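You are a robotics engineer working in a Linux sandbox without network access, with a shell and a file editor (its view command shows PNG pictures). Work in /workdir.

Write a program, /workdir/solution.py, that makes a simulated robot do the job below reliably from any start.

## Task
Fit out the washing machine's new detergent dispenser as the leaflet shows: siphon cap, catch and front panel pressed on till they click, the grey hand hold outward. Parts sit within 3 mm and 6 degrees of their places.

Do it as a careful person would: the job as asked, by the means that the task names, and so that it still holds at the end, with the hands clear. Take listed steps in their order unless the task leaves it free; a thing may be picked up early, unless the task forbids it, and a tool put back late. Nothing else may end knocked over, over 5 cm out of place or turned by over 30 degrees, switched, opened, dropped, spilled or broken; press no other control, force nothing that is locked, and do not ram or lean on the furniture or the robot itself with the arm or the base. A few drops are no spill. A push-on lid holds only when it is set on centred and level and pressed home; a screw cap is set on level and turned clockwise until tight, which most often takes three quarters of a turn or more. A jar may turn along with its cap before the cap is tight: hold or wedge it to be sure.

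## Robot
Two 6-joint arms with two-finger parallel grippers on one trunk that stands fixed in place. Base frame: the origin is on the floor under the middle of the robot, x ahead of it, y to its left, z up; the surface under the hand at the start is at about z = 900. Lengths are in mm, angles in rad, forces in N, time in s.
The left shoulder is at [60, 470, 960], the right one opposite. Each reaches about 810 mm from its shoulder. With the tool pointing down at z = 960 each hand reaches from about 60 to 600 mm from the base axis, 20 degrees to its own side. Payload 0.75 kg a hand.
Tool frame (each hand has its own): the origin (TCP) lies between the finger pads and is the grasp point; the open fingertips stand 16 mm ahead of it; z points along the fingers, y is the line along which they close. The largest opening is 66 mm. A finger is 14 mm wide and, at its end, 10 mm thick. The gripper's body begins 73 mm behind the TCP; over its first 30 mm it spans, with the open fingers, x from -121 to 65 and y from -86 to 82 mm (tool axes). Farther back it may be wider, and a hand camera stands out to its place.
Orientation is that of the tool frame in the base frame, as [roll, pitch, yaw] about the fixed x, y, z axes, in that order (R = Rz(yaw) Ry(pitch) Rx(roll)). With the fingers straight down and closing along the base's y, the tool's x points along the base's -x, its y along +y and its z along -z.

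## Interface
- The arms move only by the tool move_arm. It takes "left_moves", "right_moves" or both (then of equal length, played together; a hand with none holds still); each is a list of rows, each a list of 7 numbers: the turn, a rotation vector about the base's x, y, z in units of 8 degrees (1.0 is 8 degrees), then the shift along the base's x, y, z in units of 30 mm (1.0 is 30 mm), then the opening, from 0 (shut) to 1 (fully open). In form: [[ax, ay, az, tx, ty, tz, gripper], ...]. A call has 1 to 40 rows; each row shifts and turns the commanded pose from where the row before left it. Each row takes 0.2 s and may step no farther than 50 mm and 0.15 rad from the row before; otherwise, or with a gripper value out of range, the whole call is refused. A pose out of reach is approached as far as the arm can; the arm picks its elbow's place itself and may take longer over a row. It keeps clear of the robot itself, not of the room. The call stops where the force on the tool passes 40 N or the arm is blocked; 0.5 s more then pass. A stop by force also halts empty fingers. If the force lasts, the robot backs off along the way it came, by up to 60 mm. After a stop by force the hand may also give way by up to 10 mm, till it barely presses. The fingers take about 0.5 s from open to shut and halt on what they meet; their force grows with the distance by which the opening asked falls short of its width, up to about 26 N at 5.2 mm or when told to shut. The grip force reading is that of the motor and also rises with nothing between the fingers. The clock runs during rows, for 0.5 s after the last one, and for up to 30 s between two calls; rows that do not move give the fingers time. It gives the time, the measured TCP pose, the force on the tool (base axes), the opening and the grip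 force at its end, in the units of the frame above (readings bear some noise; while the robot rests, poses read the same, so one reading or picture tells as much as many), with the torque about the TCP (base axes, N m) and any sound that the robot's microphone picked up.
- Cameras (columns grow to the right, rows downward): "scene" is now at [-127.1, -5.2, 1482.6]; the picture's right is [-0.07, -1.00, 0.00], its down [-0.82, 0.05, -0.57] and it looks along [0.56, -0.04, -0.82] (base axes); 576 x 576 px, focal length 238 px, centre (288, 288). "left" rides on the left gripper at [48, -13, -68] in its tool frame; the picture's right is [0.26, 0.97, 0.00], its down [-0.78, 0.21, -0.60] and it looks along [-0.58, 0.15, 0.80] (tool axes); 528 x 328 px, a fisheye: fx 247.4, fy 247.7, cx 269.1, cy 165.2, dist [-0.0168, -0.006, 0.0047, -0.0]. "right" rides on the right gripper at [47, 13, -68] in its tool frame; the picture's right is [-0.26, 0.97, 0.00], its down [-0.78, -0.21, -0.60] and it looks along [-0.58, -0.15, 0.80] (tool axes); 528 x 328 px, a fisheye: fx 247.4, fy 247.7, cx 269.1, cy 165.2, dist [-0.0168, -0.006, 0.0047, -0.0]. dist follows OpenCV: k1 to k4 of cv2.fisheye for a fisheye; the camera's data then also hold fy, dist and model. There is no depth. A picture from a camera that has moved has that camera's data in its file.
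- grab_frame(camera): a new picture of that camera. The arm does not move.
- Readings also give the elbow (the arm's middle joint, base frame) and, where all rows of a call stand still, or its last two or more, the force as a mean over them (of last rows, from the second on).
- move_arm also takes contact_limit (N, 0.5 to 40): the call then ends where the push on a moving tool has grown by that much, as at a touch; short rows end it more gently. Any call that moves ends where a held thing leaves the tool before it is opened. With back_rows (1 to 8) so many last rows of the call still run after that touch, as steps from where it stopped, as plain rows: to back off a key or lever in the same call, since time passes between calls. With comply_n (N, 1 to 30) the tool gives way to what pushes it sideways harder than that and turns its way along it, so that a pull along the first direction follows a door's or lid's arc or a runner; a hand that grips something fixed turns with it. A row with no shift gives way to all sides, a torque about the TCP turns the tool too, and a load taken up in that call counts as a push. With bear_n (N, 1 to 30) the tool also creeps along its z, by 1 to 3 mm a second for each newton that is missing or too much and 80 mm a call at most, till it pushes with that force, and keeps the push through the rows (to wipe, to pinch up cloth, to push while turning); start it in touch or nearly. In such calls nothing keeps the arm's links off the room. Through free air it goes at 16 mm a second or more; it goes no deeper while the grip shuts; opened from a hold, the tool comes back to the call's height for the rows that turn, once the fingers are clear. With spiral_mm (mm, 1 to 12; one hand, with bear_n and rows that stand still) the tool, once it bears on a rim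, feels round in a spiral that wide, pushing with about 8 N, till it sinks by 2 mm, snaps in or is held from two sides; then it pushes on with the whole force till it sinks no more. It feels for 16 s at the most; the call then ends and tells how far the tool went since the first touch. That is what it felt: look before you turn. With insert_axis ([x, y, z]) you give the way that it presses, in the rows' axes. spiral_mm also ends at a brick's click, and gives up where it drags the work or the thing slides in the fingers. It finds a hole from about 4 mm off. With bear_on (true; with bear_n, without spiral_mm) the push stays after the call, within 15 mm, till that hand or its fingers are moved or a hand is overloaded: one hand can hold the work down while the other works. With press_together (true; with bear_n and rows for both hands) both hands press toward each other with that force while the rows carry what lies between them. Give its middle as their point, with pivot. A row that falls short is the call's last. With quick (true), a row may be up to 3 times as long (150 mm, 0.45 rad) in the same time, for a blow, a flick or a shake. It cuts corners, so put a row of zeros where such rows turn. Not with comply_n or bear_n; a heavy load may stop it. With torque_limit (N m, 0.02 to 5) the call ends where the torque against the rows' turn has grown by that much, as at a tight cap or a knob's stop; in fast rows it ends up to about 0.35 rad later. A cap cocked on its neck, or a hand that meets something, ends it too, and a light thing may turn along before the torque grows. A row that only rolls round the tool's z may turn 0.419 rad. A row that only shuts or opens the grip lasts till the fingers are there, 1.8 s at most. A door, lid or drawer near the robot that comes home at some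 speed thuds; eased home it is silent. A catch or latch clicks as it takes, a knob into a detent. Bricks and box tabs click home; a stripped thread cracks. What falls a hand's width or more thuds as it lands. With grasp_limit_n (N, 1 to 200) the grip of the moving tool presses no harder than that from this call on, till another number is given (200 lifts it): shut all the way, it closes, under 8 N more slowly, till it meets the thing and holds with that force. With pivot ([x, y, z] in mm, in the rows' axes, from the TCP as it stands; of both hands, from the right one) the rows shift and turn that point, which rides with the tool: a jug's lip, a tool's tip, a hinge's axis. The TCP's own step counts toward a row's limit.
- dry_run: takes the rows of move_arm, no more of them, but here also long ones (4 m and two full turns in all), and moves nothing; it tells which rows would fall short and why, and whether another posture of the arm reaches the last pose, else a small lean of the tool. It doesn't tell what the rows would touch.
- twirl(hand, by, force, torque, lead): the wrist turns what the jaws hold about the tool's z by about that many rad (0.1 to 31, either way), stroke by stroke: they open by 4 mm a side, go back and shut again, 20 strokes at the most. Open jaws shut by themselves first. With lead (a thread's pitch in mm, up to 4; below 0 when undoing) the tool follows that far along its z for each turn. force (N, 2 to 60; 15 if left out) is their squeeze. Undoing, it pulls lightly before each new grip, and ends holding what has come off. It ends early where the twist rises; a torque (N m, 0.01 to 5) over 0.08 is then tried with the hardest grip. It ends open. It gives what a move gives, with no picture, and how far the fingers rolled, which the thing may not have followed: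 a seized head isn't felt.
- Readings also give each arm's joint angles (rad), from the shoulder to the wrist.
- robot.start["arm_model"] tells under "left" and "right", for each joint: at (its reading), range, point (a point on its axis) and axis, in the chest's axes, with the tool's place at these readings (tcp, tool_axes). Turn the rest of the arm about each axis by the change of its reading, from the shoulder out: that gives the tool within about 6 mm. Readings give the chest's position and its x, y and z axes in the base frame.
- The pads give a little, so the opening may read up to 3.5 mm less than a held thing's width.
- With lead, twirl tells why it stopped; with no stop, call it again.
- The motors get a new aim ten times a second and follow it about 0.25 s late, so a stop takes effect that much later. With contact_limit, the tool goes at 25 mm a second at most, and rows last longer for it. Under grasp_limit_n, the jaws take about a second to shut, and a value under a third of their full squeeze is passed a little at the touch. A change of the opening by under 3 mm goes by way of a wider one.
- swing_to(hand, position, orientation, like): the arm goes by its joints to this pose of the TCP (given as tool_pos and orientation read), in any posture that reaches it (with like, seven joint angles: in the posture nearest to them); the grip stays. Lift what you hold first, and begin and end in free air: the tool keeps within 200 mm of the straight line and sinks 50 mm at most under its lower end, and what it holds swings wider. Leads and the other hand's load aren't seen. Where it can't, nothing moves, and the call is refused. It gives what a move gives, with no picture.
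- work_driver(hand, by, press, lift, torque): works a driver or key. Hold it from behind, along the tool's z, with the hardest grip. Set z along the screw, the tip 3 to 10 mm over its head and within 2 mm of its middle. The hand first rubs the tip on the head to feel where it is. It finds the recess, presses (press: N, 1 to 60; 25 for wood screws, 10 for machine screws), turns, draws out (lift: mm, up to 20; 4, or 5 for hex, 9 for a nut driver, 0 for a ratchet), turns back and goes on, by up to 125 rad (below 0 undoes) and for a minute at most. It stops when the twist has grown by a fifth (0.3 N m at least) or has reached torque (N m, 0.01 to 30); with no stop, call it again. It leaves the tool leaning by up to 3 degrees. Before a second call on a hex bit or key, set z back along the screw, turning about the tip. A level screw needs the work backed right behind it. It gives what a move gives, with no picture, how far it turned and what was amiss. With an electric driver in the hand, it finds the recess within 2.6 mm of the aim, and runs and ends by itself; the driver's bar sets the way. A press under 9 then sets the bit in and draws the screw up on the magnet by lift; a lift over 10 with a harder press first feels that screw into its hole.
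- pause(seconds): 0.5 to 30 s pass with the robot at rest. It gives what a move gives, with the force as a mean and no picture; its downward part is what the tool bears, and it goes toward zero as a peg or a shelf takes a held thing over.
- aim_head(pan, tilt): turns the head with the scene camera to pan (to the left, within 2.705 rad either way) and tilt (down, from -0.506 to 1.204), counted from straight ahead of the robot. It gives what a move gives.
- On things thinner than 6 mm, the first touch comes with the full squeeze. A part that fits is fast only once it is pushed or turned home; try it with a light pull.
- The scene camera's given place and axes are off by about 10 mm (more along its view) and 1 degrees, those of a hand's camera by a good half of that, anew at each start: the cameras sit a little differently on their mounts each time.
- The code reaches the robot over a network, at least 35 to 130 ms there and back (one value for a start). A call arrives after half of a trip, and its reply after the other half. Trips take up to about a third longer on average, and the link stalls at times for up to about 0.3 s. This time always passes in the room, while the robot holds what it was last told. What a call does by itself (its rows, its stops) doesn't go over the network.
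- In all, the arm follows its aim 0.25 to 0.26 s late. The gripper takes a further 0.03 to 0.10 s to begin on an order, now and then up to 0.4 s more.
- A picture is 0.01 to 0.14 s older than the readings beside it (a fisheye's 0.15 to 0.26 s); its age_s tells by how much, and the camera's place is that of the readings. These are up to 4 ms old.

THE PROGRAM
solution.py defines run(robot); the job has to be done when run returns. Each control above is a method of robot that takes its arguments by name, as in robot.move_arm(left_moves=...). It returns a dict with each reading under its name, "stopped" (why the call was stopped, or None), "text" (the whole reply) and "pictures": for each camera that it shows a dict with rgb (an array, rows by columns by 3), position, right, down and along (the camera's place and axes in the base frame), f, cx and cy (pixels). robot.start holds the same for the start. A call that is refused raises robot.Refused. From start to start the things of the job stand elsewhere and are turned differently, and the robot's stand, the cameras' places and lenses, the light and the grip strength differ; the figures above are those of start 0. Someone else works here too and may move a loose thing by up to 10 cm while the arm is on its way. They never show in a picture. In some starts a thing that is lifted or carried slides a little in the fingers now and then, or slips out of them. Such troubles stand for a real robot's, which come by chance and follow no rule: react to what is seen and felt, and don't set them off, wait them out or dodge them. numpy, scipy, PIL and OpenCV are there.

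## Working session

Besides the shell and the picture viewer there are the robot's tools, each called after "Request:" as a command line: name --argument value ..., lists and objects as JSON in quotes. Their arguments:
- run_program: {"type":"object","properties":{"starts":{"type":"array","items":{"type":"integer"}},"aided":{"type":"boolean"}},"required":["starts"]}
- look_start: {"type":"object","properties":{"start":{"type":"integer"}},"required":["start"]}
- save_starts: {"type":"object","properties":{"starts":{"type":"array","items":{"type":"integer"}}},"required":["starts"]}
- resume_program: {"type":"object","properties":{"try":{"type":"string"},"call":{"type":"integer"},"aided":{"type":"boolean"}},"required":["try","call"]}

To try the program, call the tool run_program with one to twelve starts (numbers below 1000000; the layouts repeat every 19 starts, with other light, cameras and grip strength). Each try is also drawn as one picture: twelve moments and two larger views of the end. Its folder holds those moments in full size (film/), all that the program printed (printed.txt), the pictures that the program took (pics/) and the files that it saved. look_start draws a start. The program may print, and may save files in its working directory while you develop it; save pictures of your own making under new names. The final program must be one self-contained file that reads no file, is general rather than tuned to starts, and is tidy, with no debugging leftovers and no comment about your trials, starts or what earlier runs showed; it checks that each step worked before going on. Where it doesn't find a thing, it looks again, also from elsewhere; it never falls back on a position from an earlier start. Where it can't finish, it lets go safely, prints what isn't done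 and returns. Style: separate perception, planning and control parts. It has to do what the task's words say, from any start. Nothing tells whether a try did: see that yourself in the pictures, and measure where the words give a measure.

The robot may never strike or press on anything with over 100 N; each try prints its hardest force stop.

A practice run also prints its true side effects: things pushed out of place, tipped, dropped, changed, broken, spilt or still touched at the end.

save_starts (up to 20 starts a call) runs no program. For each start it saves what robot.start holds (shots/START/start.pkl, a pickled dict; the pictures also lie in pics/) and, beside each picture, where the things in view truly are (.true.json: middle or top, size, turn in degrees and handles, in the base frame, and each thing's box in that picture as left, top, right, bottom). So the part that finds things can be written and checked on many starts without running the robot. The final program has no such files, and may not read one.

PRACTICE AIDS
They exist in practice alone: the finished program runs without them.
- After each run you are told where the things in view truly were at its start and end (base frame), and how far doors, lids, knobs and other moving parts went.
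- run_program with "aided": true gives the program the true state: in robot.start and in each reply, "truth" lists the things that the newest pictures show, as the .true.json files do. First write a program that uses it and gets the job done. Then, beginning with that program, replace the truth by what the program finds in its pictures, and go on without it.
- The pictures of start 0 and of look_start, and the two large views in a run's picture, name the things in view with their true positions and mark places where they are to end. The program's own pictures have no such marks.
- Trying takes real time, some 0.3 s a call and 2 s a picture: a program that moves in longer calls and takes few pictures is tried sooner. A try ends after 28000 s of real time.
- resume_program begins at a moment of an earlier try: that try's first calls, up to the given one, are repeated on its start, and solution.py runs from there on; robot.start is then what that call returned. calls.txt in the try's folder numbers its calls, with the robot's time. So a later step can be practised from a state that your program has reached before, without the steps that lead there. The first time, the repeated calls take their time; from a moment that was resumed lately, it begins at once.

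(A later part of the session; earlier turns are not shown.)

View /workdir/view/a.png

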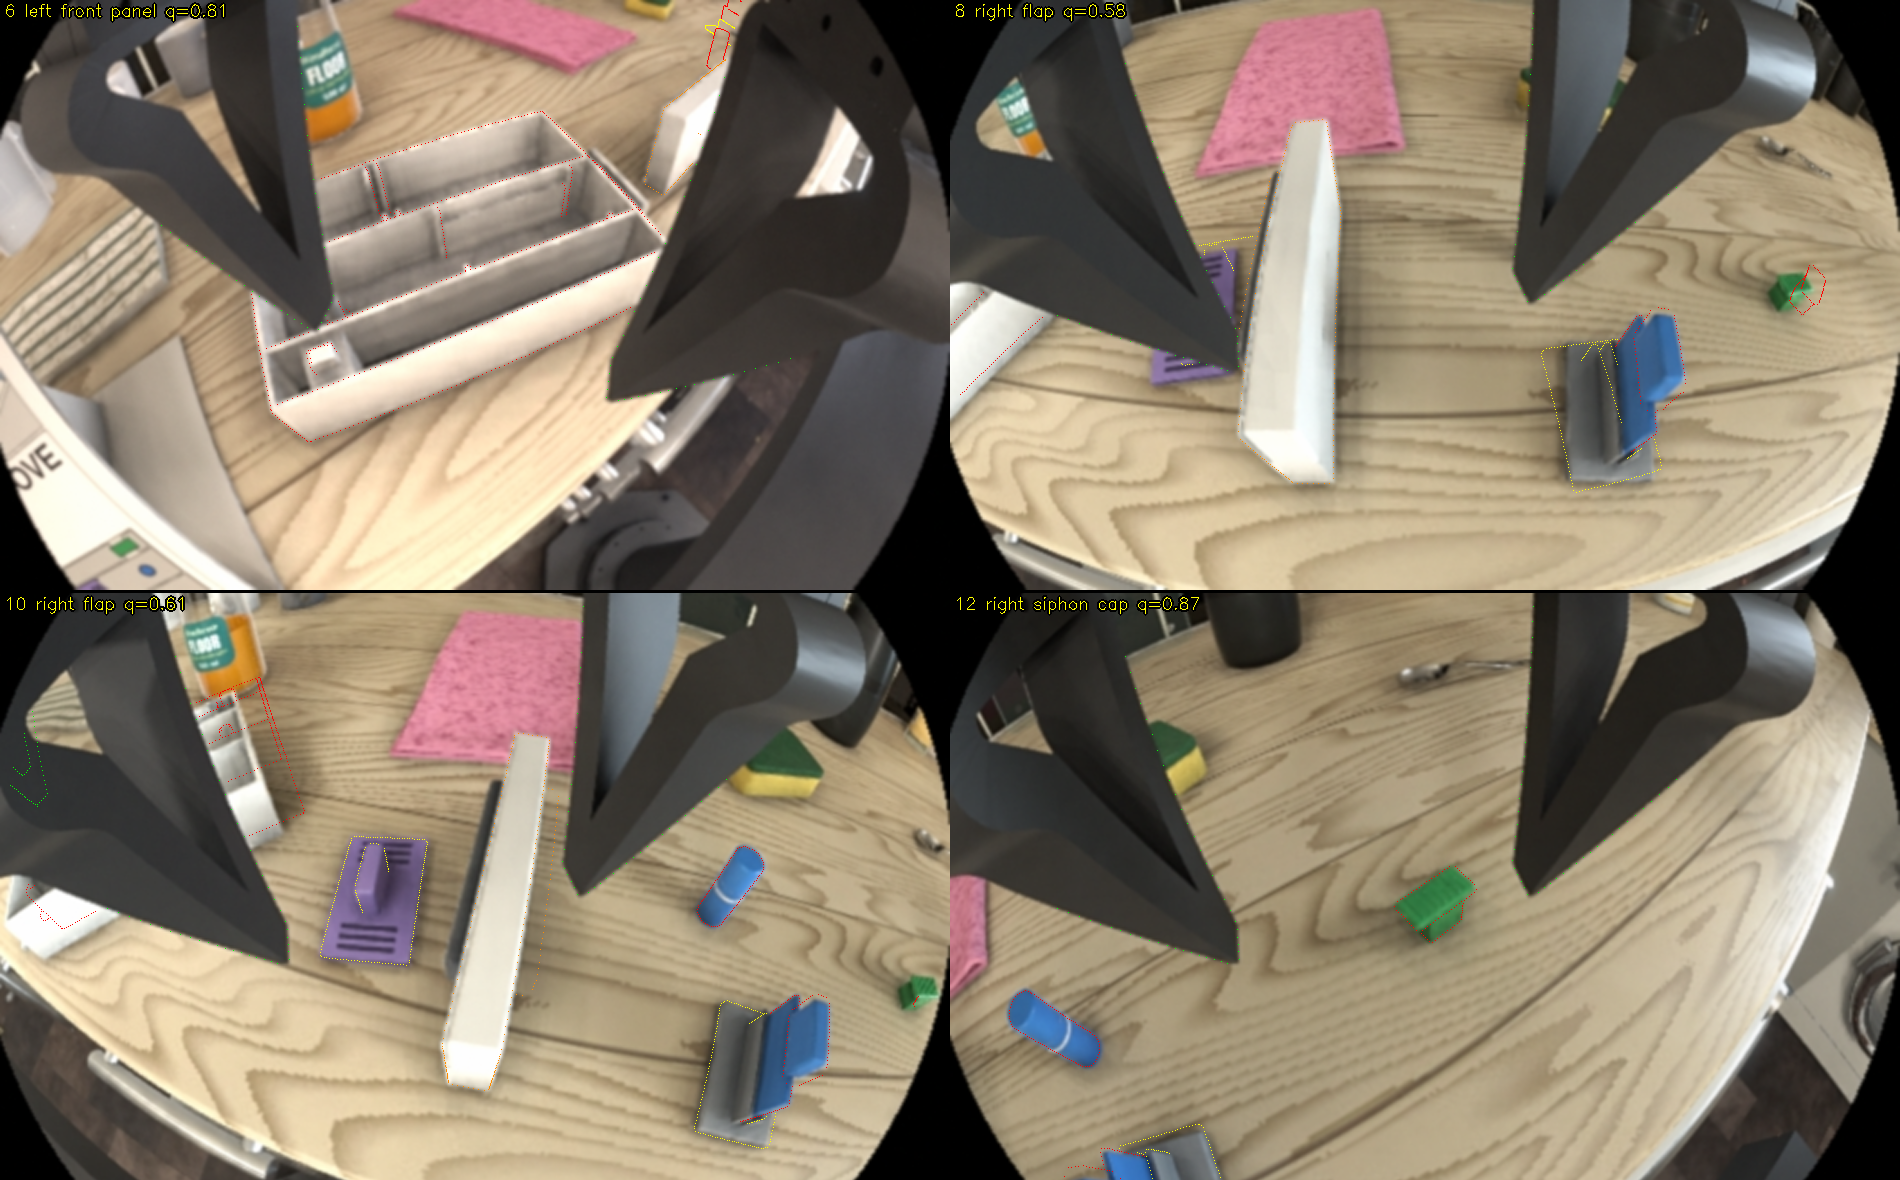

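```bash
cd /workdir && ls && ls src dev runs && wc -l src/*.py && cat src/a_geometry.py src/b_robot.py
```

```text
dev
old
pics
runs
shots
solution.py
src
start0
view
dev:
_all.py
ba.py
ba2.py
build.py
core.py
disp_ba2.pkl
disp_views.pkl
g1.py
g10.py
g11.py
g12.py
g13.py
g14.py
g2.py
g3.py
g4.py
g5.py
g6.py
g7.py
g8.py
g9.py
geo0.py
harness.py
job1.py
job1r.py
maps.py
par.sh
parts.py
poses.pkl
replay.py
sheet.py
summ.py
t1.py
t2.py
tools.py
v1.py
vis0.py
xlib.py
z1.py

runs:
002_start1
003_start0
004_start6
005_start3
006_start0
006_start5
007_start0
007_start1
007_start10
007_start11
007_start13
007_start14
007_start17
007_start18
007_start2
007_start5
007_start7
007_start9

src:
a_geometry.py
b_robot.py
c_things.py
d_pictures.py
e_world.py
f_counter.py
g_motion.py
i_arms.py
j_skills.py
  246 src/a_geometry.py
  126 src/b_robot.py
   72 src/c_things.py
  234 src/d_pictures.py
  279 src/e_world.py
   41 src/f_counter.py
  127 src/g_motion.py
   94 src/i_arms.py
   82 src/j_skills.py
 1301 total
"""Fit out a detergent dispenser with its flap, siphon cap, cover, catch and front panel.

Lengths are in mm and angles in rad. A pose is a 4 x 4 matrix, in the base frame
unless its name says otherwise; a step is a shift and a rotation vector. The file
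has four parts: geometry, perception, planning and control.
"""
import functools
import itertools
from dataclasses import dataclass, replace

import cv2
import numpy as np
from scipy.ndimage import distance_transform_edt
from scipy.sparse.csgraph import dijkstra
from scipy.spatial import ConvexHull
from scipy.spatial.transform import Rotation

# =============================================================================
# Geometry: poses and shapes
# =============================================================================
X, Y, Z = np.eye(3)
DEG = np.pi / 180
COUNTER = 900.0


def turn(vector):
    return cv2.Rodrigues(np.asarray(vector, float))[0]


def pose(position=(0, 0, 0), rotation=np.eye(3)):
    position = np.asarray(position, float)
    result = np.zeros(np.broadcast_shapes(position.shape[:-1], rotation.shape[:-2]) + (4, 4))
    result[..., :3, :3], result[..., :3, 3], result[..., 3, 3] = rotation, position, 1
    return result


def about(axis, angle):
    """Rotation matrices about a unit axis, for any array of angles."""
    angle = np.asarray(angle, float)[..., None, None]
    cross = np.cross(np.eye(3), axis)
    return np.eye(3) + np.sin(angle) * cross + (1 - np.cos(angle)) * (cross @ cross)


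def on_counter(x, y, yaw):
    x, y, yaw = np.broadcast_arrays(x, y, yaw)
    return pose(np.stack([x, y, np.full(x.shape, COUNTER)], -1), about(Z, yaw))


def inverse(frame):
    back = np.swapaxes(frame[..., :3, :3], -1, -2)
    return pose(-(back @ frame[..., :3, 3:])[..., 0], back)


def apply(frame, points):
    """Points (a single one, or rows of them) carried by one frame or by many."""
    points = np.asarray(points, float)
    origin = frame[..., :3, 3] if points.ndim == 1 else frame[..., None, :3, 3]
    return points @ np.swapaxes(frame[..., :3, :3], -1, -2) + origin


def nudged(frame, step):
    """The frame shifted by step[:3] and turned about its own origin by step[3:]."""
    return pose(frame[:3, 3] + step[:3], turn(step[3:]) @ frame[:3, :3])


def step_between(start, end):
    rotation = Rotation.from_matrix(end[:3, :3] @ start[:3, :3].T)
    return np.r_[end[:3, 3] - start[:3, 3], rotation.as_rotvec()]


def between(start, end, count):
    """So many poses on the straight way from start to end, both included."""
    step = step_between(start, end)
    return np.array([nudged(start, step * share) for share in np.linspace(0, 1, count)])


def shifted(frame, shift):
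    return pose(frame[..., :3, 3] + shift, frame[..., :3, :3])


def yaw_of(frame):
    return np.arctan2(frame[..., 1, 0], frame[..., 0, 0])


def wrapped(angle):
    return (angle + np.pi) % (2 * np.pi) - np.pi


def length(vectors):
    return np.sqrt((vectors * vectors).sum(-1))


def unit(vectors):
    return vectors / (length(vectors)[..., None] + 1e-12)


def spread(shift, angle):
    """Covariance of a pose from the standard deviations of its shift and turn."""
    return np.diag(np.r_[np.broadcast_to(shift, 3), np.broadcast_to(angle, 3)] ** 2)


def turned_spread(covariance, frame):
    both = np.kron(np.eye(2), frame[:3, :3])
    return both @ covariance @ both.T


@dataclass
class Edges:
    """Points on the outlines of a shape, as one eye sees them."""
    point: np.ndarray
    tangent: np.ndarray
    inward: np.ndarray
    outermost: np.ndarray  # nothing of the shape lies behind it
    of_top: np.ndarray  # it bounds a face that looks up

    def __len__(self):
        return len(self.point)

    def __getitem__(self, chosen):
        return Edges(*(column[chosen] for column in vars(self).values()))


class Shape:
    """A union of boxes (x0, x1, y0, y1, z0, z1, rounding) and upright
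    cylinders (x, y, radius, z0, z1, rounding)."""

    def __init__(self, boxes=(), cylinders=(), spacing=1.5):
        self.boxes = np.array(boxes, float).reshape(-1, 7)
        self.cylinders = np.array(cylinders, float).reshape(-1, 6)
        self.spacing = spacing
        self.low, self.high = self.boxes[:, 0:6:2], self.boxes[:, 1:6:2]
        rows = [edge for box in self.boxes for edge in self._box_edges(box)]
        rows += [edge for cylinder in self.cylinders for edge in self._rims(cylinder)]
        point, tangent, first, second, rounding = (np.concatenate(a) for a in zip(*rows))
        keep = np.all([self.distance(point + 0.3 * (a * first + b * second)) > 0
                       for a, b in ((1, -1), (-1, 1), (1, 1))], axis=0)
        self.point, self.tangent, self.first, self.second, self.rounding = (
            a[keep] for a in (point, tangent, first, second, rounding))
        self.bounds = np.array([self.point.min(0), self.point.max(0)])
        self.middle = self.bounds.mean(0)
        self.radius = length(self.bounds[1] - self.middle)
        self.corners = np.array(list(itertools.product(*self.bounds.T)))
        self.outline = self.point[ConvexHull(self.point).vertices]
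        self.balls = np.pad(self.samples(int(12 + self.radius / 2)), ((0, 0), (0, 1)))

    def _stations(self, start, end):
        count = max(1, round((end - start) / self.spacing))
        return start + (np.arange(count) + 0.5) * (end - start) / count

    def _box_edges(self, box):
        limits, rounding = box[:6].reshape(3, 2), box[6]
        for along, (a, b) in enumerate(((1, 2), (2, 0), (0, 1))):
            stations = self._stations(limits[along, 0] + rounding, limits[along, 1] - rounding)
            for i, j in itertools.product((0, 1), repeat=2):
                point = np.zeros((len(stations), 3))
                point[:, along], point[:, a], point[:, b] = stations, limits[a, i], limits[b, j]
                axes = np.eye(3)[[along, a, b]] * [[1], [2 * i - 1], [2 * j - 1]]
                yield (point, *(np.tile(axis, (len(point), 1)) for axis in axes),
                       np.full(len(point), rounding))

    def _rims(self, cylinder):
        x, y, radius, bottom, top, rounding = cylinder
        angle = self._stations(0, 2 * np.pi * radius) / radius
        outward = np.c_[np.cos(angle), np.sin(angle), 0 * angle]
        for height, side in ((bottom, -1), (top, 1)):
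            yield (outward * radius + (x, y, height), np.cross(Z, outward), outward,
                   np.tile(side * Z, (len(angle), 1)), np.full(len(angle), rounding))

    def samples(self, count, inset=0.0):
        """So many points on the edges, far apart, drawn into the shape by inset."""
        chosen, gap = [], length(self.point - self.middle)
        for _ in range(count):
            chosen.append(gap.argmax())
            distance = length(self.point - self.point[chosen[-1]])
            gap = np.minimum(gap, distance) if len(chosen) > 1 else distance
        return (self.point - inset * (self.first + self.second))[chosen]

    def distance(self, points):
        """How far the points lie outside the shape (below zero inside)."""
        points = points[:, None]
        x, y, radius, bottom, top, _ = self.cylinders.T
        radial = np.hypot(points[..., 0] - x, points[..., 1] - y) - radius
        axial = np.maximum(bottom - points[..., 2], points[..., 2] - top)
        beyond = np.concatenate([np.maximum(self.low - points, points - self.high),
                                 np.stack([radial, axial, np.full_like(axial, -1e3)], -1)], 1)
        return (length(np.maximum(beyond, 0)) + np.minimum(beyond.max(-1), 0)).min(1)

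    def crosses(self, starts, ends, margin=0.0):
        """Which of the straight lines from starts to ends pass through the shape."""
        ray = ends - starts
        ray[np.abs(ray) < 1e-9] = 1e-9
        a = (self.low - margin - starts[:, None]) / ray[:, None]
        b = (self.high + margin - starts[:, None]) / ray[:, None]
        enter, leave = np.minimum(a, b).max(-1), np.maximum(a, b).min(-1)
        crossed = (np.maximum(enter, 0) < np.minimum(leave, 1)).any(1)
        for x, y, radius, bottom, top, _ in self.cylinders:
            offset, flat = starts[:, :2] - (x, y), ray[:, :2]
            caps = (np.array([bottom - margin, top + margin]) - starts[:, 2:]) / ray[:, 2:]
            first, last = np.maximum(caps.min(1), 0), np.minimum(caps.max(1), 1)
            nearest = np.clip(-(offset * flat).sum(1) / (flat * flat).sum(1), first, last)
            crossed |= (first < last) & (length(offset + nearest[:, None] * flat) < radius + margin)
        return crossed

    def _outlines(self, eye):
        """All outlines for an eye, hidden ones too, and beside each a point just outside."""
        sight = unit(eye - self.point)
        faces_1, faces_2 = (sight * self.first).sum(1) > 0, (sight * self.second).sum(1) > 0
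        corner = self.first + self.second
        across = unit(np.cross(self.tangent, sight))
        across *= np.sign((across * corner).sum(1))[:, None]
        of_top = np.where(faces_1, self.first[:, 2], self.second[:, 2]) > 0.5
        columns = (self.point + self.rounding[:, None] * (across - corner), self.tangent, -across,
                   of_top, self.point + 0.2 * across)
        rows = [[column[faces_1 != faces_2] for column in columns]]
        for x, y, radius, bottom, top, rounding in self.cylinders:
            height = self._stations(bottom + rounding, top - rounding)[:, None]
            bearing = np.arctan2(eye[1] - y, eye[0] - x)
            opening = np.arccos(min(1, radius / np.hypot(eye[0] - x, eye[1] - y)))
            for angle in (bearing - opening, bearing + opening):
                outward = np.array([np.cos(angle), np.sin(angle), 0]) + 0 * height
                side = outward * radius + (x, y, 0) + height * Z
                rows.append((side, Z + 0 * side, -outward, np.zeros(len(side), bool),
                             side + 0.2 * outward))
        return [np.concatenate(column) for column in zip(*rows)]

    def edges_from(self, eye):
        point, tangent, inward, of_top, beside = self._outlines(eye)
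        behind = beside + unit(beside - eye) * 2 * self.radius
        edges = Edges(point, tangent, inward, ~self.crosses(beside, behind), of_top)
        return edges[~self.crosses(beside, eye + 0 * beside)]


class Hull:
    """The convex hull of some points."""

    def __init__(self, points):
        self.planes = np.unique(ConvexHull(points).equations.round(5), axis=0)

    def crosses(self, starts, ends, margin=0.0):
        normal, offset = self.planes[:, :3].T, self.planes[:, 3]
        outside, rate = starts @ normal + offset - margin, (ends - starts) @ normal
        reach = -outside / np.where(np.abs(rate) < 1e-9, 1e-9, rate)
        enter = np.where(rate < 0, reach, 0).max(1)
        return np.maximum(enter, 0) < np.minimum(np.where(rate >= 0, reach, 1).min(1), 1)


# =============================================================================
# Geometry: the robot
# =============================================================================
HANDS = ("left", "right")
OTHER = {"left": "right", "right": "left"}
SHOULDER = {"left": np.array([60.0, 470.0, 960.0]), "right": np.array([60.0, -470.0, 960.0])}
UPPER_ARM, FOREARM, HAND_LENGTH = np.array([60.0, 0.0, 300.0]), 300.0, 200.0
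JOINT_LOW = np.array([-1.6, -1.2, 0.50, -1.5, 0.30, -2.85])
JOINT_HIGH = np.array([1.6, 1.15, 2.85, 1.5, 2.10, 2.85])
FULLY_OPEN = 66.0
DOWN = np.diag([-1.0, 1.0, -1.0])
TIP_X = 2.7  # the middle of the fingertips, along the tool's x
PAD = np.array([2.0, 0.0, 9.0])  # where the fingers hold, in the tool frame


def chain(hand, joints):
    """Tool pose, elbow and wrist for one set of joint angles or for many."""
    q = np.moveaxis(np.asarray(joints, float), -1, 0)
    swing = about(Z, q[0])
    elbow = SHOULDER[hand] + swing @ about(Y, q[1]) @ UPPER_ARM
    forearm = swing @ about(Y, q[1] + q[2])
    wrist = elbow + forearm[..., 2] * FOREARM
    rotation = forearm @ about(Z, q[3]) @ about(Y, q[4]) @ about(Z, q[5])
    return pose(wrist + rotation[..., 2] * HAND_LENGTH, rotation), elbow, wrist


def tool_at(hand, joints):
    return chain(hand, joints)[0]


def joints_for(hand, tool):
    """Elbow-up joint angles; for a pose out of reach the arm comes out straight."""
    wrist = tool[..., :3, 3] - tool[..., :3, 2] * HAND_LENGTH - SHOULDER[hand]
    upper, kink = length(UPPER_ARM), np.arctan2(UPPER_ARM[0], UPPER_ARM[2])
    cosine = (length(wrist) ** 2 - upper ** 2 - FOREARM ** 2) / (2 * upper * FOREARM)
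    bend = np.arccos(np.clip(cosine, -1, 1))
    swing = np.arctan2(wrist[..., 1], wrist[..., 0])
    pitch = (np.arctan2(length(wrist[..., :2]), wrist[..., 2])
             - np.arctan2(FOREARM * np.sin(bend), upper + FOREARM * np.cos(bend)))
    rest = about(Y, -pitch - bend) @ about(Z, -swing) @ tool[..., :3, :3]
    return np.stack([swing, pitch - kink, bend + kink,
                     np.arctan2(rest[..., 1, 2], rest[..., 0, 2]),
                     np.arccos(np.clip(rest[..., 2, 2], -1, 1)),
                     np.arctan2(rest[..., 2, 1], -rest[..., 2, 0])], -1)


def room_in(joints):
    """How far the joint nearest to the end of its working range is from it."""
    return np.minimum(joints - JOINT_LOW, JOINT_HIGH - joints).min(-1)


def jacobian(hand, joints):
    tools = tool_at(hand, joints + 1e-5 * np.eye(7, 6, -1))
    return np.array([step_between(tools[0], tool) for tool in tools[1:]]).T / 1e-5


def _finger_hulls():
    """One finger, with y counted outward from its pad."""
    wedge = [(x, y, 16) for x in (-4.85, 4.85) for y in (0, 2.3)]
    wedge += [(17, 5.4, -40), (16.3, 25, -39), (-26, 5.9, -45), (-26, 22, -45)]
    root = [(x, y, z) for x, z in ((17, -39), (-26, -44), (-33, -66), (17, -76), (-33, -76))
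            for y in (0.097 * (16 - z), 27)]
    knuckle = [(14.5 + 10.5 * np.cos(a), y, 10.5 * np.sin(a) - 52)
               for a in np.arange(12) * np.pi / 6 for y in (6, 26.5)]
    return [Hull(np.array(points) + TIP_X * X) for points in (wedge, root, knuckle)]


FINGER = _finger_hulls()
HAND_BODY = Shape([(-45, 32, -88, 88, -108, -75, 0), (-123, -30, -30, 30, -130, -90, 0)],
                  [(0, 0, 42, -240, -100, 0)], spacing=20)


def hand_hides(points, eye, opening, margin, body=True):
    """Which points a hand hides from an eye, all in its tool frame."""
    eye = eye + 0 * points
    hidden = HAND_BODY.crosses(points, eye, margin) if body else np.zeros(len(points), bool)
    for side, hull in itertools.product((-1, 1), FINGER):
        ends = [a * (1, side, 1) - opening / 2 * Y for a in (points, eye)]
        hidden |= hull.crosses(*ends, margin)
    return hidden


def finger_edges(opening):
    """The outlines of both fingers that their own camera sees."""
    rows = []
    for side in (-1, 1):
        corners = np.array([(4.85, 0, 16), (-4.85, 0, 16), (-26.06, 5.75, -45),
                            (4.85, 2.3, 16), (13.3, 19.09, -24.5)])
        corners = (corners + (TIP_X, opening / 2, 0)) * (1, side, 1)
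        for a, b, inward, count in ((0, 1, -Z, 10), (3, 4, -side * Y, 40), (1, 2, X, 40)):
            share = (np.arange(count)[:, None] + 0.5) / count
            along = corners[b] - corners[a]
            rows.append((corners[a] + share * along, unit(along) + 0 * share, inward + 0 * share,
                         np.ones(count, bool), np.zeros(count, bool)))
    return Edges(*(np.concatenate(column) for column in zip(*rows)))


def hand_balls(opening):
    """Balls (x, y, z, radius) that fill a hand, in its tool frame."""
    balls = []
    for z, radius in ((11, 5), (3, 5), (-5, 6), (-14, 7), (-26, 9), (-40, 12), (-58, 14)):
        front, back = max(7, 4.85 + 0.22 * (16 - z)), min(-7, -4.85 - 0.35 * (16 - z))
        y = opening / 2 + max(radius, 2.3 + 0.41 * (16 - max(z, -42)) - radius * 0.9)
        balls += [(x + TIP_X, side * y, z, radius) for side in (-1, 1)
                  for x in np.linspace(back + radius, front - radius, 2)]
    balls += [(x, y, -92, 22) for x in (-24, 12) for y in np.linspace(-68, 68, 5)]
    balls += [(46, 0, -90, 22), (-62, 0, -108, 28), (-98, 0, -108, 28)]
    balls += [(0, 0, z, 44) for z in (-135, -170, -205)]
    return np.array(balls, float)


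def carried(frame, balls):
    """Balls (x, y, z, radius) carried by one frame or by many."""
    middles = apply(frame, balls[:, :3])
    return np.concatenate([middles, balls[:, 3:] + 0 * middles[..., :1]], -1)


def arm_balls(hand, joints, tool_balls):
    """Balls that fill an arm and what its tool carries, for each set of joint angles."""
    tool, elbow, wrist = chain(hand, joints)
    links = np.stack([a + (b - a) * share for a, b in ((SHOULDER[hand], elbow), (elbow, wrist))
                      for share in (0.3, 0.45, 0.6, 0.8, 1.0)], -2)
    links = np.concatenate([links, np.full(links.shape[:-1] + (1,), 42.0)], -1)
    return np.concatenate([carried(tool, tool_balls), links], -2)
```

```bash
cd /workdir && cat src/c_things.py src/d_pictures.py
```

```text
# =============================================================================
# Geometry: the things of the job
# =============================================================================
@dataclass(frozen=True)
class Hold:
    """A place for the finger pads on a thing, in the thing's frame."""
    point: tuple
    closing: float  # the way the fingers close, in degrees from the thing's x
    width: float


@dataclass(frozen=True, eq=False)
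class Kind:
    """What is known of a thing beforehand. Its frame stands on the middle of its foot."""
    name: str
    colour: str
    shape: Shape
    holds: tuple = ()
    turns: tuple = (0, 180)  # turns about its z, in degrees, that leave it the same
    seat: tuple = None  # its place in the dispenser's frame
    entry: float = 0.0  # how far over its seat it first meets the dispenser
    clicks: bool = False
    rest: float = 0.0  # how far over the counter it waits

    def __repr__(self):
        return self.name


def _dispenser_shape():
    boxes = [(-92, 118, -70, 70, 0, 3, 0), (-118, -91, -50, 50, 0, 5, 0)]
    boxes += [(x, x + 3, -70, 70, 0, 45, 0) for x in (-92, 115)]
    boxes += [(-92, 118, y, y + 3, 0, 45, 0) for y in (-70, -14, 37, 67)]
    # Guide ribs for the flap, end ribs and ledges for the cover.
    boxes += [(x, x + 2.6, y, y + 6.5, 1, 44, 0) for x in (28.1, 35.3) for y in (-68, -19.5)]
    boxes += [(x, x + 2.5, y, y + 5, 1, 44, 0) for x in (-76.5, 8) for y in (-12, 33)]
    boxes += [(-73, 7, y, y + 4.8, 1, 31, 0) for y in (-12, 33.2)]
    # Block and post for the catch, tongue for the panel.
    boxes += [(76.5, 117, 39, 69, 1, 39, 0), (82, 94, 49.5, 57.5, 37, 49.5, 0),
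              (83.5, 92.5, 51, 56, 39, 51, 0), (-110, -104, -30, 30, 1, 26, 1.2)]
    pipe = [(81, 13.2, 5, 1, 38.5, 0), (81, 13.2, 3.5, 1, 40, 0), (81, 13.2, 9.5, 1, 8.7, 0)]
    return Shape(boxes, pipe, spacing=2.5)


DISPENSER = Kind(
    "dispenser", "white", _dispenser_shape(), turns=(0,),
    holds=tuple(Hold((x, y, 38), 90, 3) for x in (-55, -15, 60, 98) for y in (-68.5, -12.5))
    + tuple(Hold((x, 68.5, 38), 90, 3) for x in (-55, -5, 45))
    + tuple(Hold((x, -40, 38), 0, 3) for x in (-90.5, 116.5)))
FLAP = Kind(
    "flap", "blue", Shape([(-1.5, 1.5, -26, 26, 0, 40, 0.3), (-5, 5, -17, 17, 39, 60, 2)]),
    holds=(Hold((0, 0, 50), 0, 10),), seat=(33, -40.5, 3), entry=42, rest=6)
CAP = Kind(
    "siphon cap", "blue", Shape(cylinders=[(0, 0, 9, 0, 52, 1.5)]),
    holds=tuple(Hold((0, 0, 41), closing, 18) for closing in range(0, 180, 30)),
    turns=tuple(range(0, 360, 30)), seat=(81, 13.2, 8.7), entry=31.3, clicks=True)
COVER = Kind(
    "cover", "purple", Shape([(-40, 40, -23, 23, 0, 4, 0.7), (-15, 15, -5, 5, 1, 28, 2)]),
    holds=(Hold((0, 0, 17), 90, 10),), seat=(-33, 13, 31), entry=14)
CATCH = Kind(
    "catch", "green", Shape([(-9.5, 9.5, -7.5, 7.5, 0, 19, 0.3), (-17, 17, -8.5, 8.5, 18, 22, 1.2)]),
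    holds=(Hold((0, 0, 17), 90, 17),), seat=(88, 53.5, 39), entry=12, clicks=True)
PANEL = Kind(
    "front panel", "white", Shape([(-9, 9, -80, 80, 0, 68, 0.7), (-17, -8, -50, 50, 44, 60, 2.5)],
                                  spacing=2.5),
    holds=(Hold((-4, 0, 53), 0, 26),), turns=(0,), seat=(-107, 0, 5), entry=21, clicks=True)
STAND = Kind(
    "flap stand", "white", Shape([(-22, 22, -35, 35, 0, 6, 0.5), (2, 5, -26, 26, 1, 22, 0.3),
                                  (-5, -2, -26, 26, 1, 22, 0.3)]))
PARTS = (FLAP, CAP, COVER, CATCH, PANEL)  # in the leaflet's order
KINDS = (DISPENSER, PANEL, COVER, CATCH, CAP, FLAP)  # the plainest to see first


# =============================================================================
# Perception: pictures
# =============================================================================
# For each colour, the mix of white-balanced red, green and blue that sets it off.
MIXES = {"blue": (-0.5, 0, 0.5), "green": (-0.45, 0.9, -0.45), "purple": (0, -0.9, 0.9),
         "white": (-1.36, 0, 1.8), "dark": (-0.3, -0.3, -0.3)}
WHITE_TINT = np.array([0.28, -0.03])  # white against the wood: blueness and greenness


def ramp(value, low, high):
    return np.clip((value - low) / (high - low), 0, 1)


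class Picture:
    """One picture with its lens. Points are given in the camera's frame."""

    def __init__(self, name, data):
        self.name = name
        axes = np.array([data["right"], data["down"], data["along"]], float).T
        self.read_pose = pose(data["position"], Rotation.from_matrix(axes).as_matrix())
        self.focal = np.array([data["f"], data.get("fy", data["f"])])
        self.centre = np.array([data["cx"], data["cy"]])
        self.bend = data.get("dist")
        self.rgb = cv2.GaussianBlur(data["rgb"].astype(np.float32), (0, 0), 0.6)
        self.size = np.array(self.rgb.shape[1::-1])
        red, green, blue = np.moveaxis(np.log(self.rgb + 6), -1, 0)
        self.tint = np.stack([blue - red, green - (red + blue) / 2], -1)
        self.shade = self.rgb.mean(-1)
        self.shade /= np.percentile(self.shade, 80)
        self.share, self.layers = {}, {}

    def balance(self, wood):
        """Sort the pixels into colours, given the tint of the counter's wood."""
        u, v = np.moveaxis(self.tint - wood, -1, 0).astype(np.float32)
        lit = ramp(self.shade, 0.3, 0.45)
        plain, bluish = lit * (1 - ramp(np.abs(v), 0.08, 0.18)), ramp(np.abs(u), 0.07, 0.15)
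        self.share = {"wood": plain * (1 - bluish),
                      "white": plain * bluish * (u > 0) * (1 - ramp(u, 0.5, 0.7)),
                      "blue": ramp(u, 0.5, 0.85) * ramp(v, -0.25, -0.15),
                      "green": ramp(v, 0.15, 0.4) * ramp(u, 0, 0.15),
                      "purple": ramp(-v, 0.12, 0.25) * ramp(u, 0.2, 0.35),
                      "cloth": ramp(-v, 0.12, 0.25) * (1 - ramp(u, 0.2, 0.35)),
                      "dark": 1 - lit}
        u, v = wood + WHITE_TINT
        around = cv2.GaussianBlur(self.rgb.mean(-1), (0, 0), 8) + 0.3 * np.percentile(self.rgb, 80)
        balanced = self.rgb * np.exp([u / 2, -v, -u / 2]) * 1.3 / around[..., None]
        self.layers = {colour: np.dstack([balanced @ mix, self.shade]).astype(np.float32)
                       for colour, mix in MIXES.items()}

    def project(self, points):
        if self.bend is None:
            return points[..., :2] / np.maximum(points[..., 2:], 1) * self.focal + self.centre
        radius = length(points[..., :2]) + 1e-9
        angle = np.arctan2(radius, points[..., 2])
        angle = np.where(angle < 1.07, angle * np.polyval([*self.bend[::-1], 1], angle ** 2), 9)
        return points[..., :2] * (angle / radius)[..., None] * self.focal + self.centre

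    def shows(self, pixels, border=3):
        return ((pixels >= border) & (pixels < self.size - 1 - border)).all(-1)

    def read(self, layer, pixels):
        """A layer's values at the nearest pixels."""
        column, row = np.moveaxis(np.clip(pixels + 0.5, 0, self.size - 1).astype(int), -1, 0)
        return layer[row, column]

    def cover(self, points, grow=0):
        """The pixels inside the hull of some points."""
        mask = np.zeros(self.shade.shape, np.uint8)
        pixels = self.project(points)
        pixels = pixels[self.shows(pixels, -300)]
        if len(pixels) > 2:
            cv2.fillConvexPoly(mask, cv2.convexHull(np.rint(pixels).astype(np.int32)), 1)
        return cv2.dilate(mask, np.ones((2 * grow + 1, 2 * grow + 1))) > 0

    def filling(self, points, colour, ignored):
        """How well a colour fills the hull of some points, with bare wood all round it."""
        inside, around = self.cover(points), self.cover(points, 5) & ~self.cover(points, 1)
        inside, around = inside & ~ignored, around & ~ignored
        own, wood = self.share[colour], self.share["wood"]
        return own[inside].sum() / (inside.sum() + 1) + (wood - own)[around].sum() / (around.sum() + 1)


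def hand_hold_agrees(picture, place):
    """Above zero if the panel, placed so, has its grey hand hold where the picture has it."""
    side = np.sign(inverse(place)[0, 3])
    lines = np.array([[(side * x, y, z) for y in range(-40, 41, 8)] for x, z in ((13, 54), (9, 26))])
    pixels = picture.project(apply(place, lines))
    hold, face = picture.read(picture.shade, pixels)
    telling = picture.shows(pixels).all(0) & (face > 0.4)
    return -side * np.clip(0.8 - hold / face, -0.2, 0.2)[telling].sum() / len(telling)


class Probe:
    """Where the picture has edges, across each edge of a shape placed before the camera."""

    def __init__(self, picture, edges, colour, place, reach):
        points = apply(place, edges.point)
        pixels = picture.project(points)
        shown = picture.shows(pixels)
        edges, points, pixels = edges[shown], points[shown], pixels[shown]
        self.count = len(edges)
        if not self.count:
            return
        # How each pixel moves when its point moves along the camera's axes.
        flow = (picture.project(points[:, None] + 0.01 * np.eye(3)) - pixels[:, None]) / 0.01
        along, inward = (np.einsum("ij,ijk->ik", way @ place[:3, :3].T, flow)
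                         for way in (edges.tangent, edges.inward))
        along = unit(along)
        across = along[:, ::-1] * (-1, 1)
        across *= np.where((across * inward).sum(1) < 0, -1, 1)[:, None]
        by_shift = np.einsum("ijk,ik->ij", flow, across)
        # The last column lets all outlines swell or shrink a little, as blur makes them.
        self.slopes = np.c_[by_shift, np.cross(points - place[:3, 3], by_shift), np.ones(len(edges))]

        stations = np.arange(-reach - 1, reach + 1.1, 0.5)
        lines = pixels[:, None] + stations[:, None] * across[:, None]
        profile = sum(cv2.remap(picture.layers[colour], np.float32(lines + side * along[:, None]),
                                None, cv2.INTER_LINEAR, borderMode=cv2.BORDER_REPLICATE)
                      for side in (-1.5, 0, 1.5)) / 3
        tinted, shaded = np.moveaxis(profile[:, 2:] - profile[:, :-2], -1, 0)
        outermost, of_top = edges.outermost[:, None], edges.of_top[:, None]
        if colour == "white":
            inner = np.where(of_top, np.maximum(shaded, -0.3 * shaded), 0.6 * np.abs(shaded))
            rise = np.where(outermost, np.maximum(tinted, 0) + 0.25 * np.abs(shaded), inner)
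        else:
            rise = np.where(outermost, np.maximum(tinted, 0), 0.5 * np.abs(shaded))
        before, here, after = rise[:, :-2], rise[:, 1:-1], rise[:, 2:]
        peak = (here > before) & (here >= after)
        between_stations = 0.25 * (before - after) / np.minimum(before + after - 2 * here, -1e-6)
        self.offsets = np.where(peak, stations[2:-2] + between_stations, 0)
        self.strength = np.where(peak, here ** 2 / (here ** 2 + 0.04 ** 2), 0)
        self.telling = edges.outermost | (edges.of_top & (colour == "white"))

    def likelihood(self, step, width):
        miss = self.offsets - (self.slopes @ step)[:, None]
        return self.strength * np.exp(-0.5 * (miss / width) ** 2)


@dataclass
class Match:
    """How well a shape fits a picture."""
    place: np.ndarray  # in the camera's frame
    covariance: np.ndarray
    quality: float  # about the share of its outlines that lie on edges of the picture
    surprise: float  # squared standard deviations from the guess
    count: int

    @property
    def merit(self):
        return self.quality - 0.002 * self.surprise


def fit_edges(picture, edges, colour, guess, prior, place, widths):
    """Draw a shape from place onto the picture's edges, looking ever less widely for them."""
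    known = np.diag(np.full(7, 0.25 ** -2))
    known[:6, :6] = np.linalg.inv(prior)
    for width in widths:
        probe = Probe(picture, edges, colour, place, np.ceil(2.5 * width))
        if probe.count < 8:
            return Match(place, prior, 0, 0, 0)
        step, strayed = np.zeros(7), np.r_[step_between(guess, place), 0]
        for _ in range(5):
            likelihood = probe.likelihood(step, width)
            total = likelihood.sum(1)
            weight = total / (total + 0.25) * np.where(probe.telling, 1, 0.4) / (2 * width ** 2)
            target = (likelihood * probe.offsets).sum(1) / (total + 1e-9)
            weighted = probe.slopes.T * weight
            information = weighted @ probe.slopes + known
            step = np.linalg.solve(information, weighted @ target - known @ strayed)
        place = nudged(place, step[:6])
    agreement = probe.likelihood(step, 1.0).max(1)[probe.telling]
    strayed = step_between(guess, place)
    return Match(place, np.linalg.inv(information)[:6, :6], agreement.sum() / (len(agreement) + 2),
                 strayed @ known[:6, :6] @ strayed, probe.count)


def match_shape(picture, edges_at, colour, guess, prior):
    """The best fit near a guess; edges_at gives the edges in sight for a place."""
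    edges = edges_at(guess)
    if len(edges) < 8:
        return Match(guess, prior, 0, 0, 0)
    steps = np.random.default_rng(0).multivariate_normal(np.zeros(6), prior, 24)
    starts = np.array([guess] + [nudged(guess, 1.2 * step) for step in steps])
    pixels = picture.project(apply(starts, edges.point[::max(1, len(edges) // 12)]))
    doubt = np.median(length(pixels[1:] - pixels[0]))
    few = edges[::len(edges) // 150 + 1]
    widths = (6, 3.5, 2, 1.2) if doubt > 5 else (3.5, 2, 1.2)
    rough = max((fit_edges(picture, few, colour, guess, prior, start, widths)
                 for start in starts[:int(np.clip(1.5 * doubt, 2, 25))]), key=lambda m: m.merit)
    return fit_edges(picture, edges_at(rough.place), colour, guess, prior, rough.place,
                     (1.5, 1, 0.8))


def likely_places(picture, from_base, kind, rest, area, ignored, count=3):
    """Places in an area of the counter where a thing, resting so, would cover its colour
    and little more. Pixels that are ignored tell nothing either way."""
    shape, own = kind.shape, picture.share[kind.colour] * ~ignored
    pace = np.clip(shape.radius / 14, 3, 8)
    spots = np.stack(np.meshgrid(*(np.arange(low, high, pace) for low, high in area),
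                                 COUNTER + apply(rest, shape.middle)[2]), -1).reshape(-1, 3)
    pixels = picture.project(apply(from_base, spots))
    spots = spots[picture.shows(pixels) & (picture.read(own, pixels) > 0.4)]
    if not len(spots):
        return []

    inside = apply(rest, shape.samples(36, inset=1.5 if kind.colour != "white" else 2.5))
    inside = inside[inside[:, 2] > 3 * kind.rest]
    corners = apply(rest, shape.corners)
    low, high = corners.min(0), corners.max(0)
    gap = 3 + 1.5 * np.median(length(apply(from_base, spots))) / picture.focal[0]
    ring = np.array([(x, y, z) for z in (0, high[2]) for x, y in itertools.product(
        *(np.linspace(a - gap, b + gap, 5) for a, b in zip(low[:2], high[:2])))
        if not (low[0] - gap < x < high[0] + gap and low[1] - gap < y < high[1] + gap)])
    inner = np.where(ignored, 0.3, own)
    outer = np.where(ignored, -0.1, 0.3 * picture.share["wood"] - own)

    yaws = np.arange(0, np.pi, max(5 * DEG, 1.5 * pace / length(high - low) * 2))
    scores = np.zeros((len(yaws), len(spots)))
    for score, yaw in zip(scores, yaws):
        places = from_base @ on_counter(spots[:, 0], spots[:, 1], yaw)
        pixels = picture.project(apply(places, inside))
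        score += np.where(picture.shows(pixels), picture.read(inner, pixels), 0.3).mean(1)
        good = score > 0.45
        around = picture.read(outer, picture.project(apply(places[good], ring)))
        score[good] += around.reshape(-1, 2, len(ring) // 2).max(1).mean(1)
    found = []
    while len(found) < count and scores.max() > 0.5:
        turned, at = np.unravel_index(scores.argmax(), scores.shape)
        found.append(on_counter(*spots[at, :2], yaws[turned]) @ rest)
        alike = np.abs(wrapped(2 * (yaws - yaws[turned]))) < 50 * DEG
        scores[np.ix_(alike | (len(kind.turns) > 2), length(spots - spots[at]) < 25)] = 0
    return found
```

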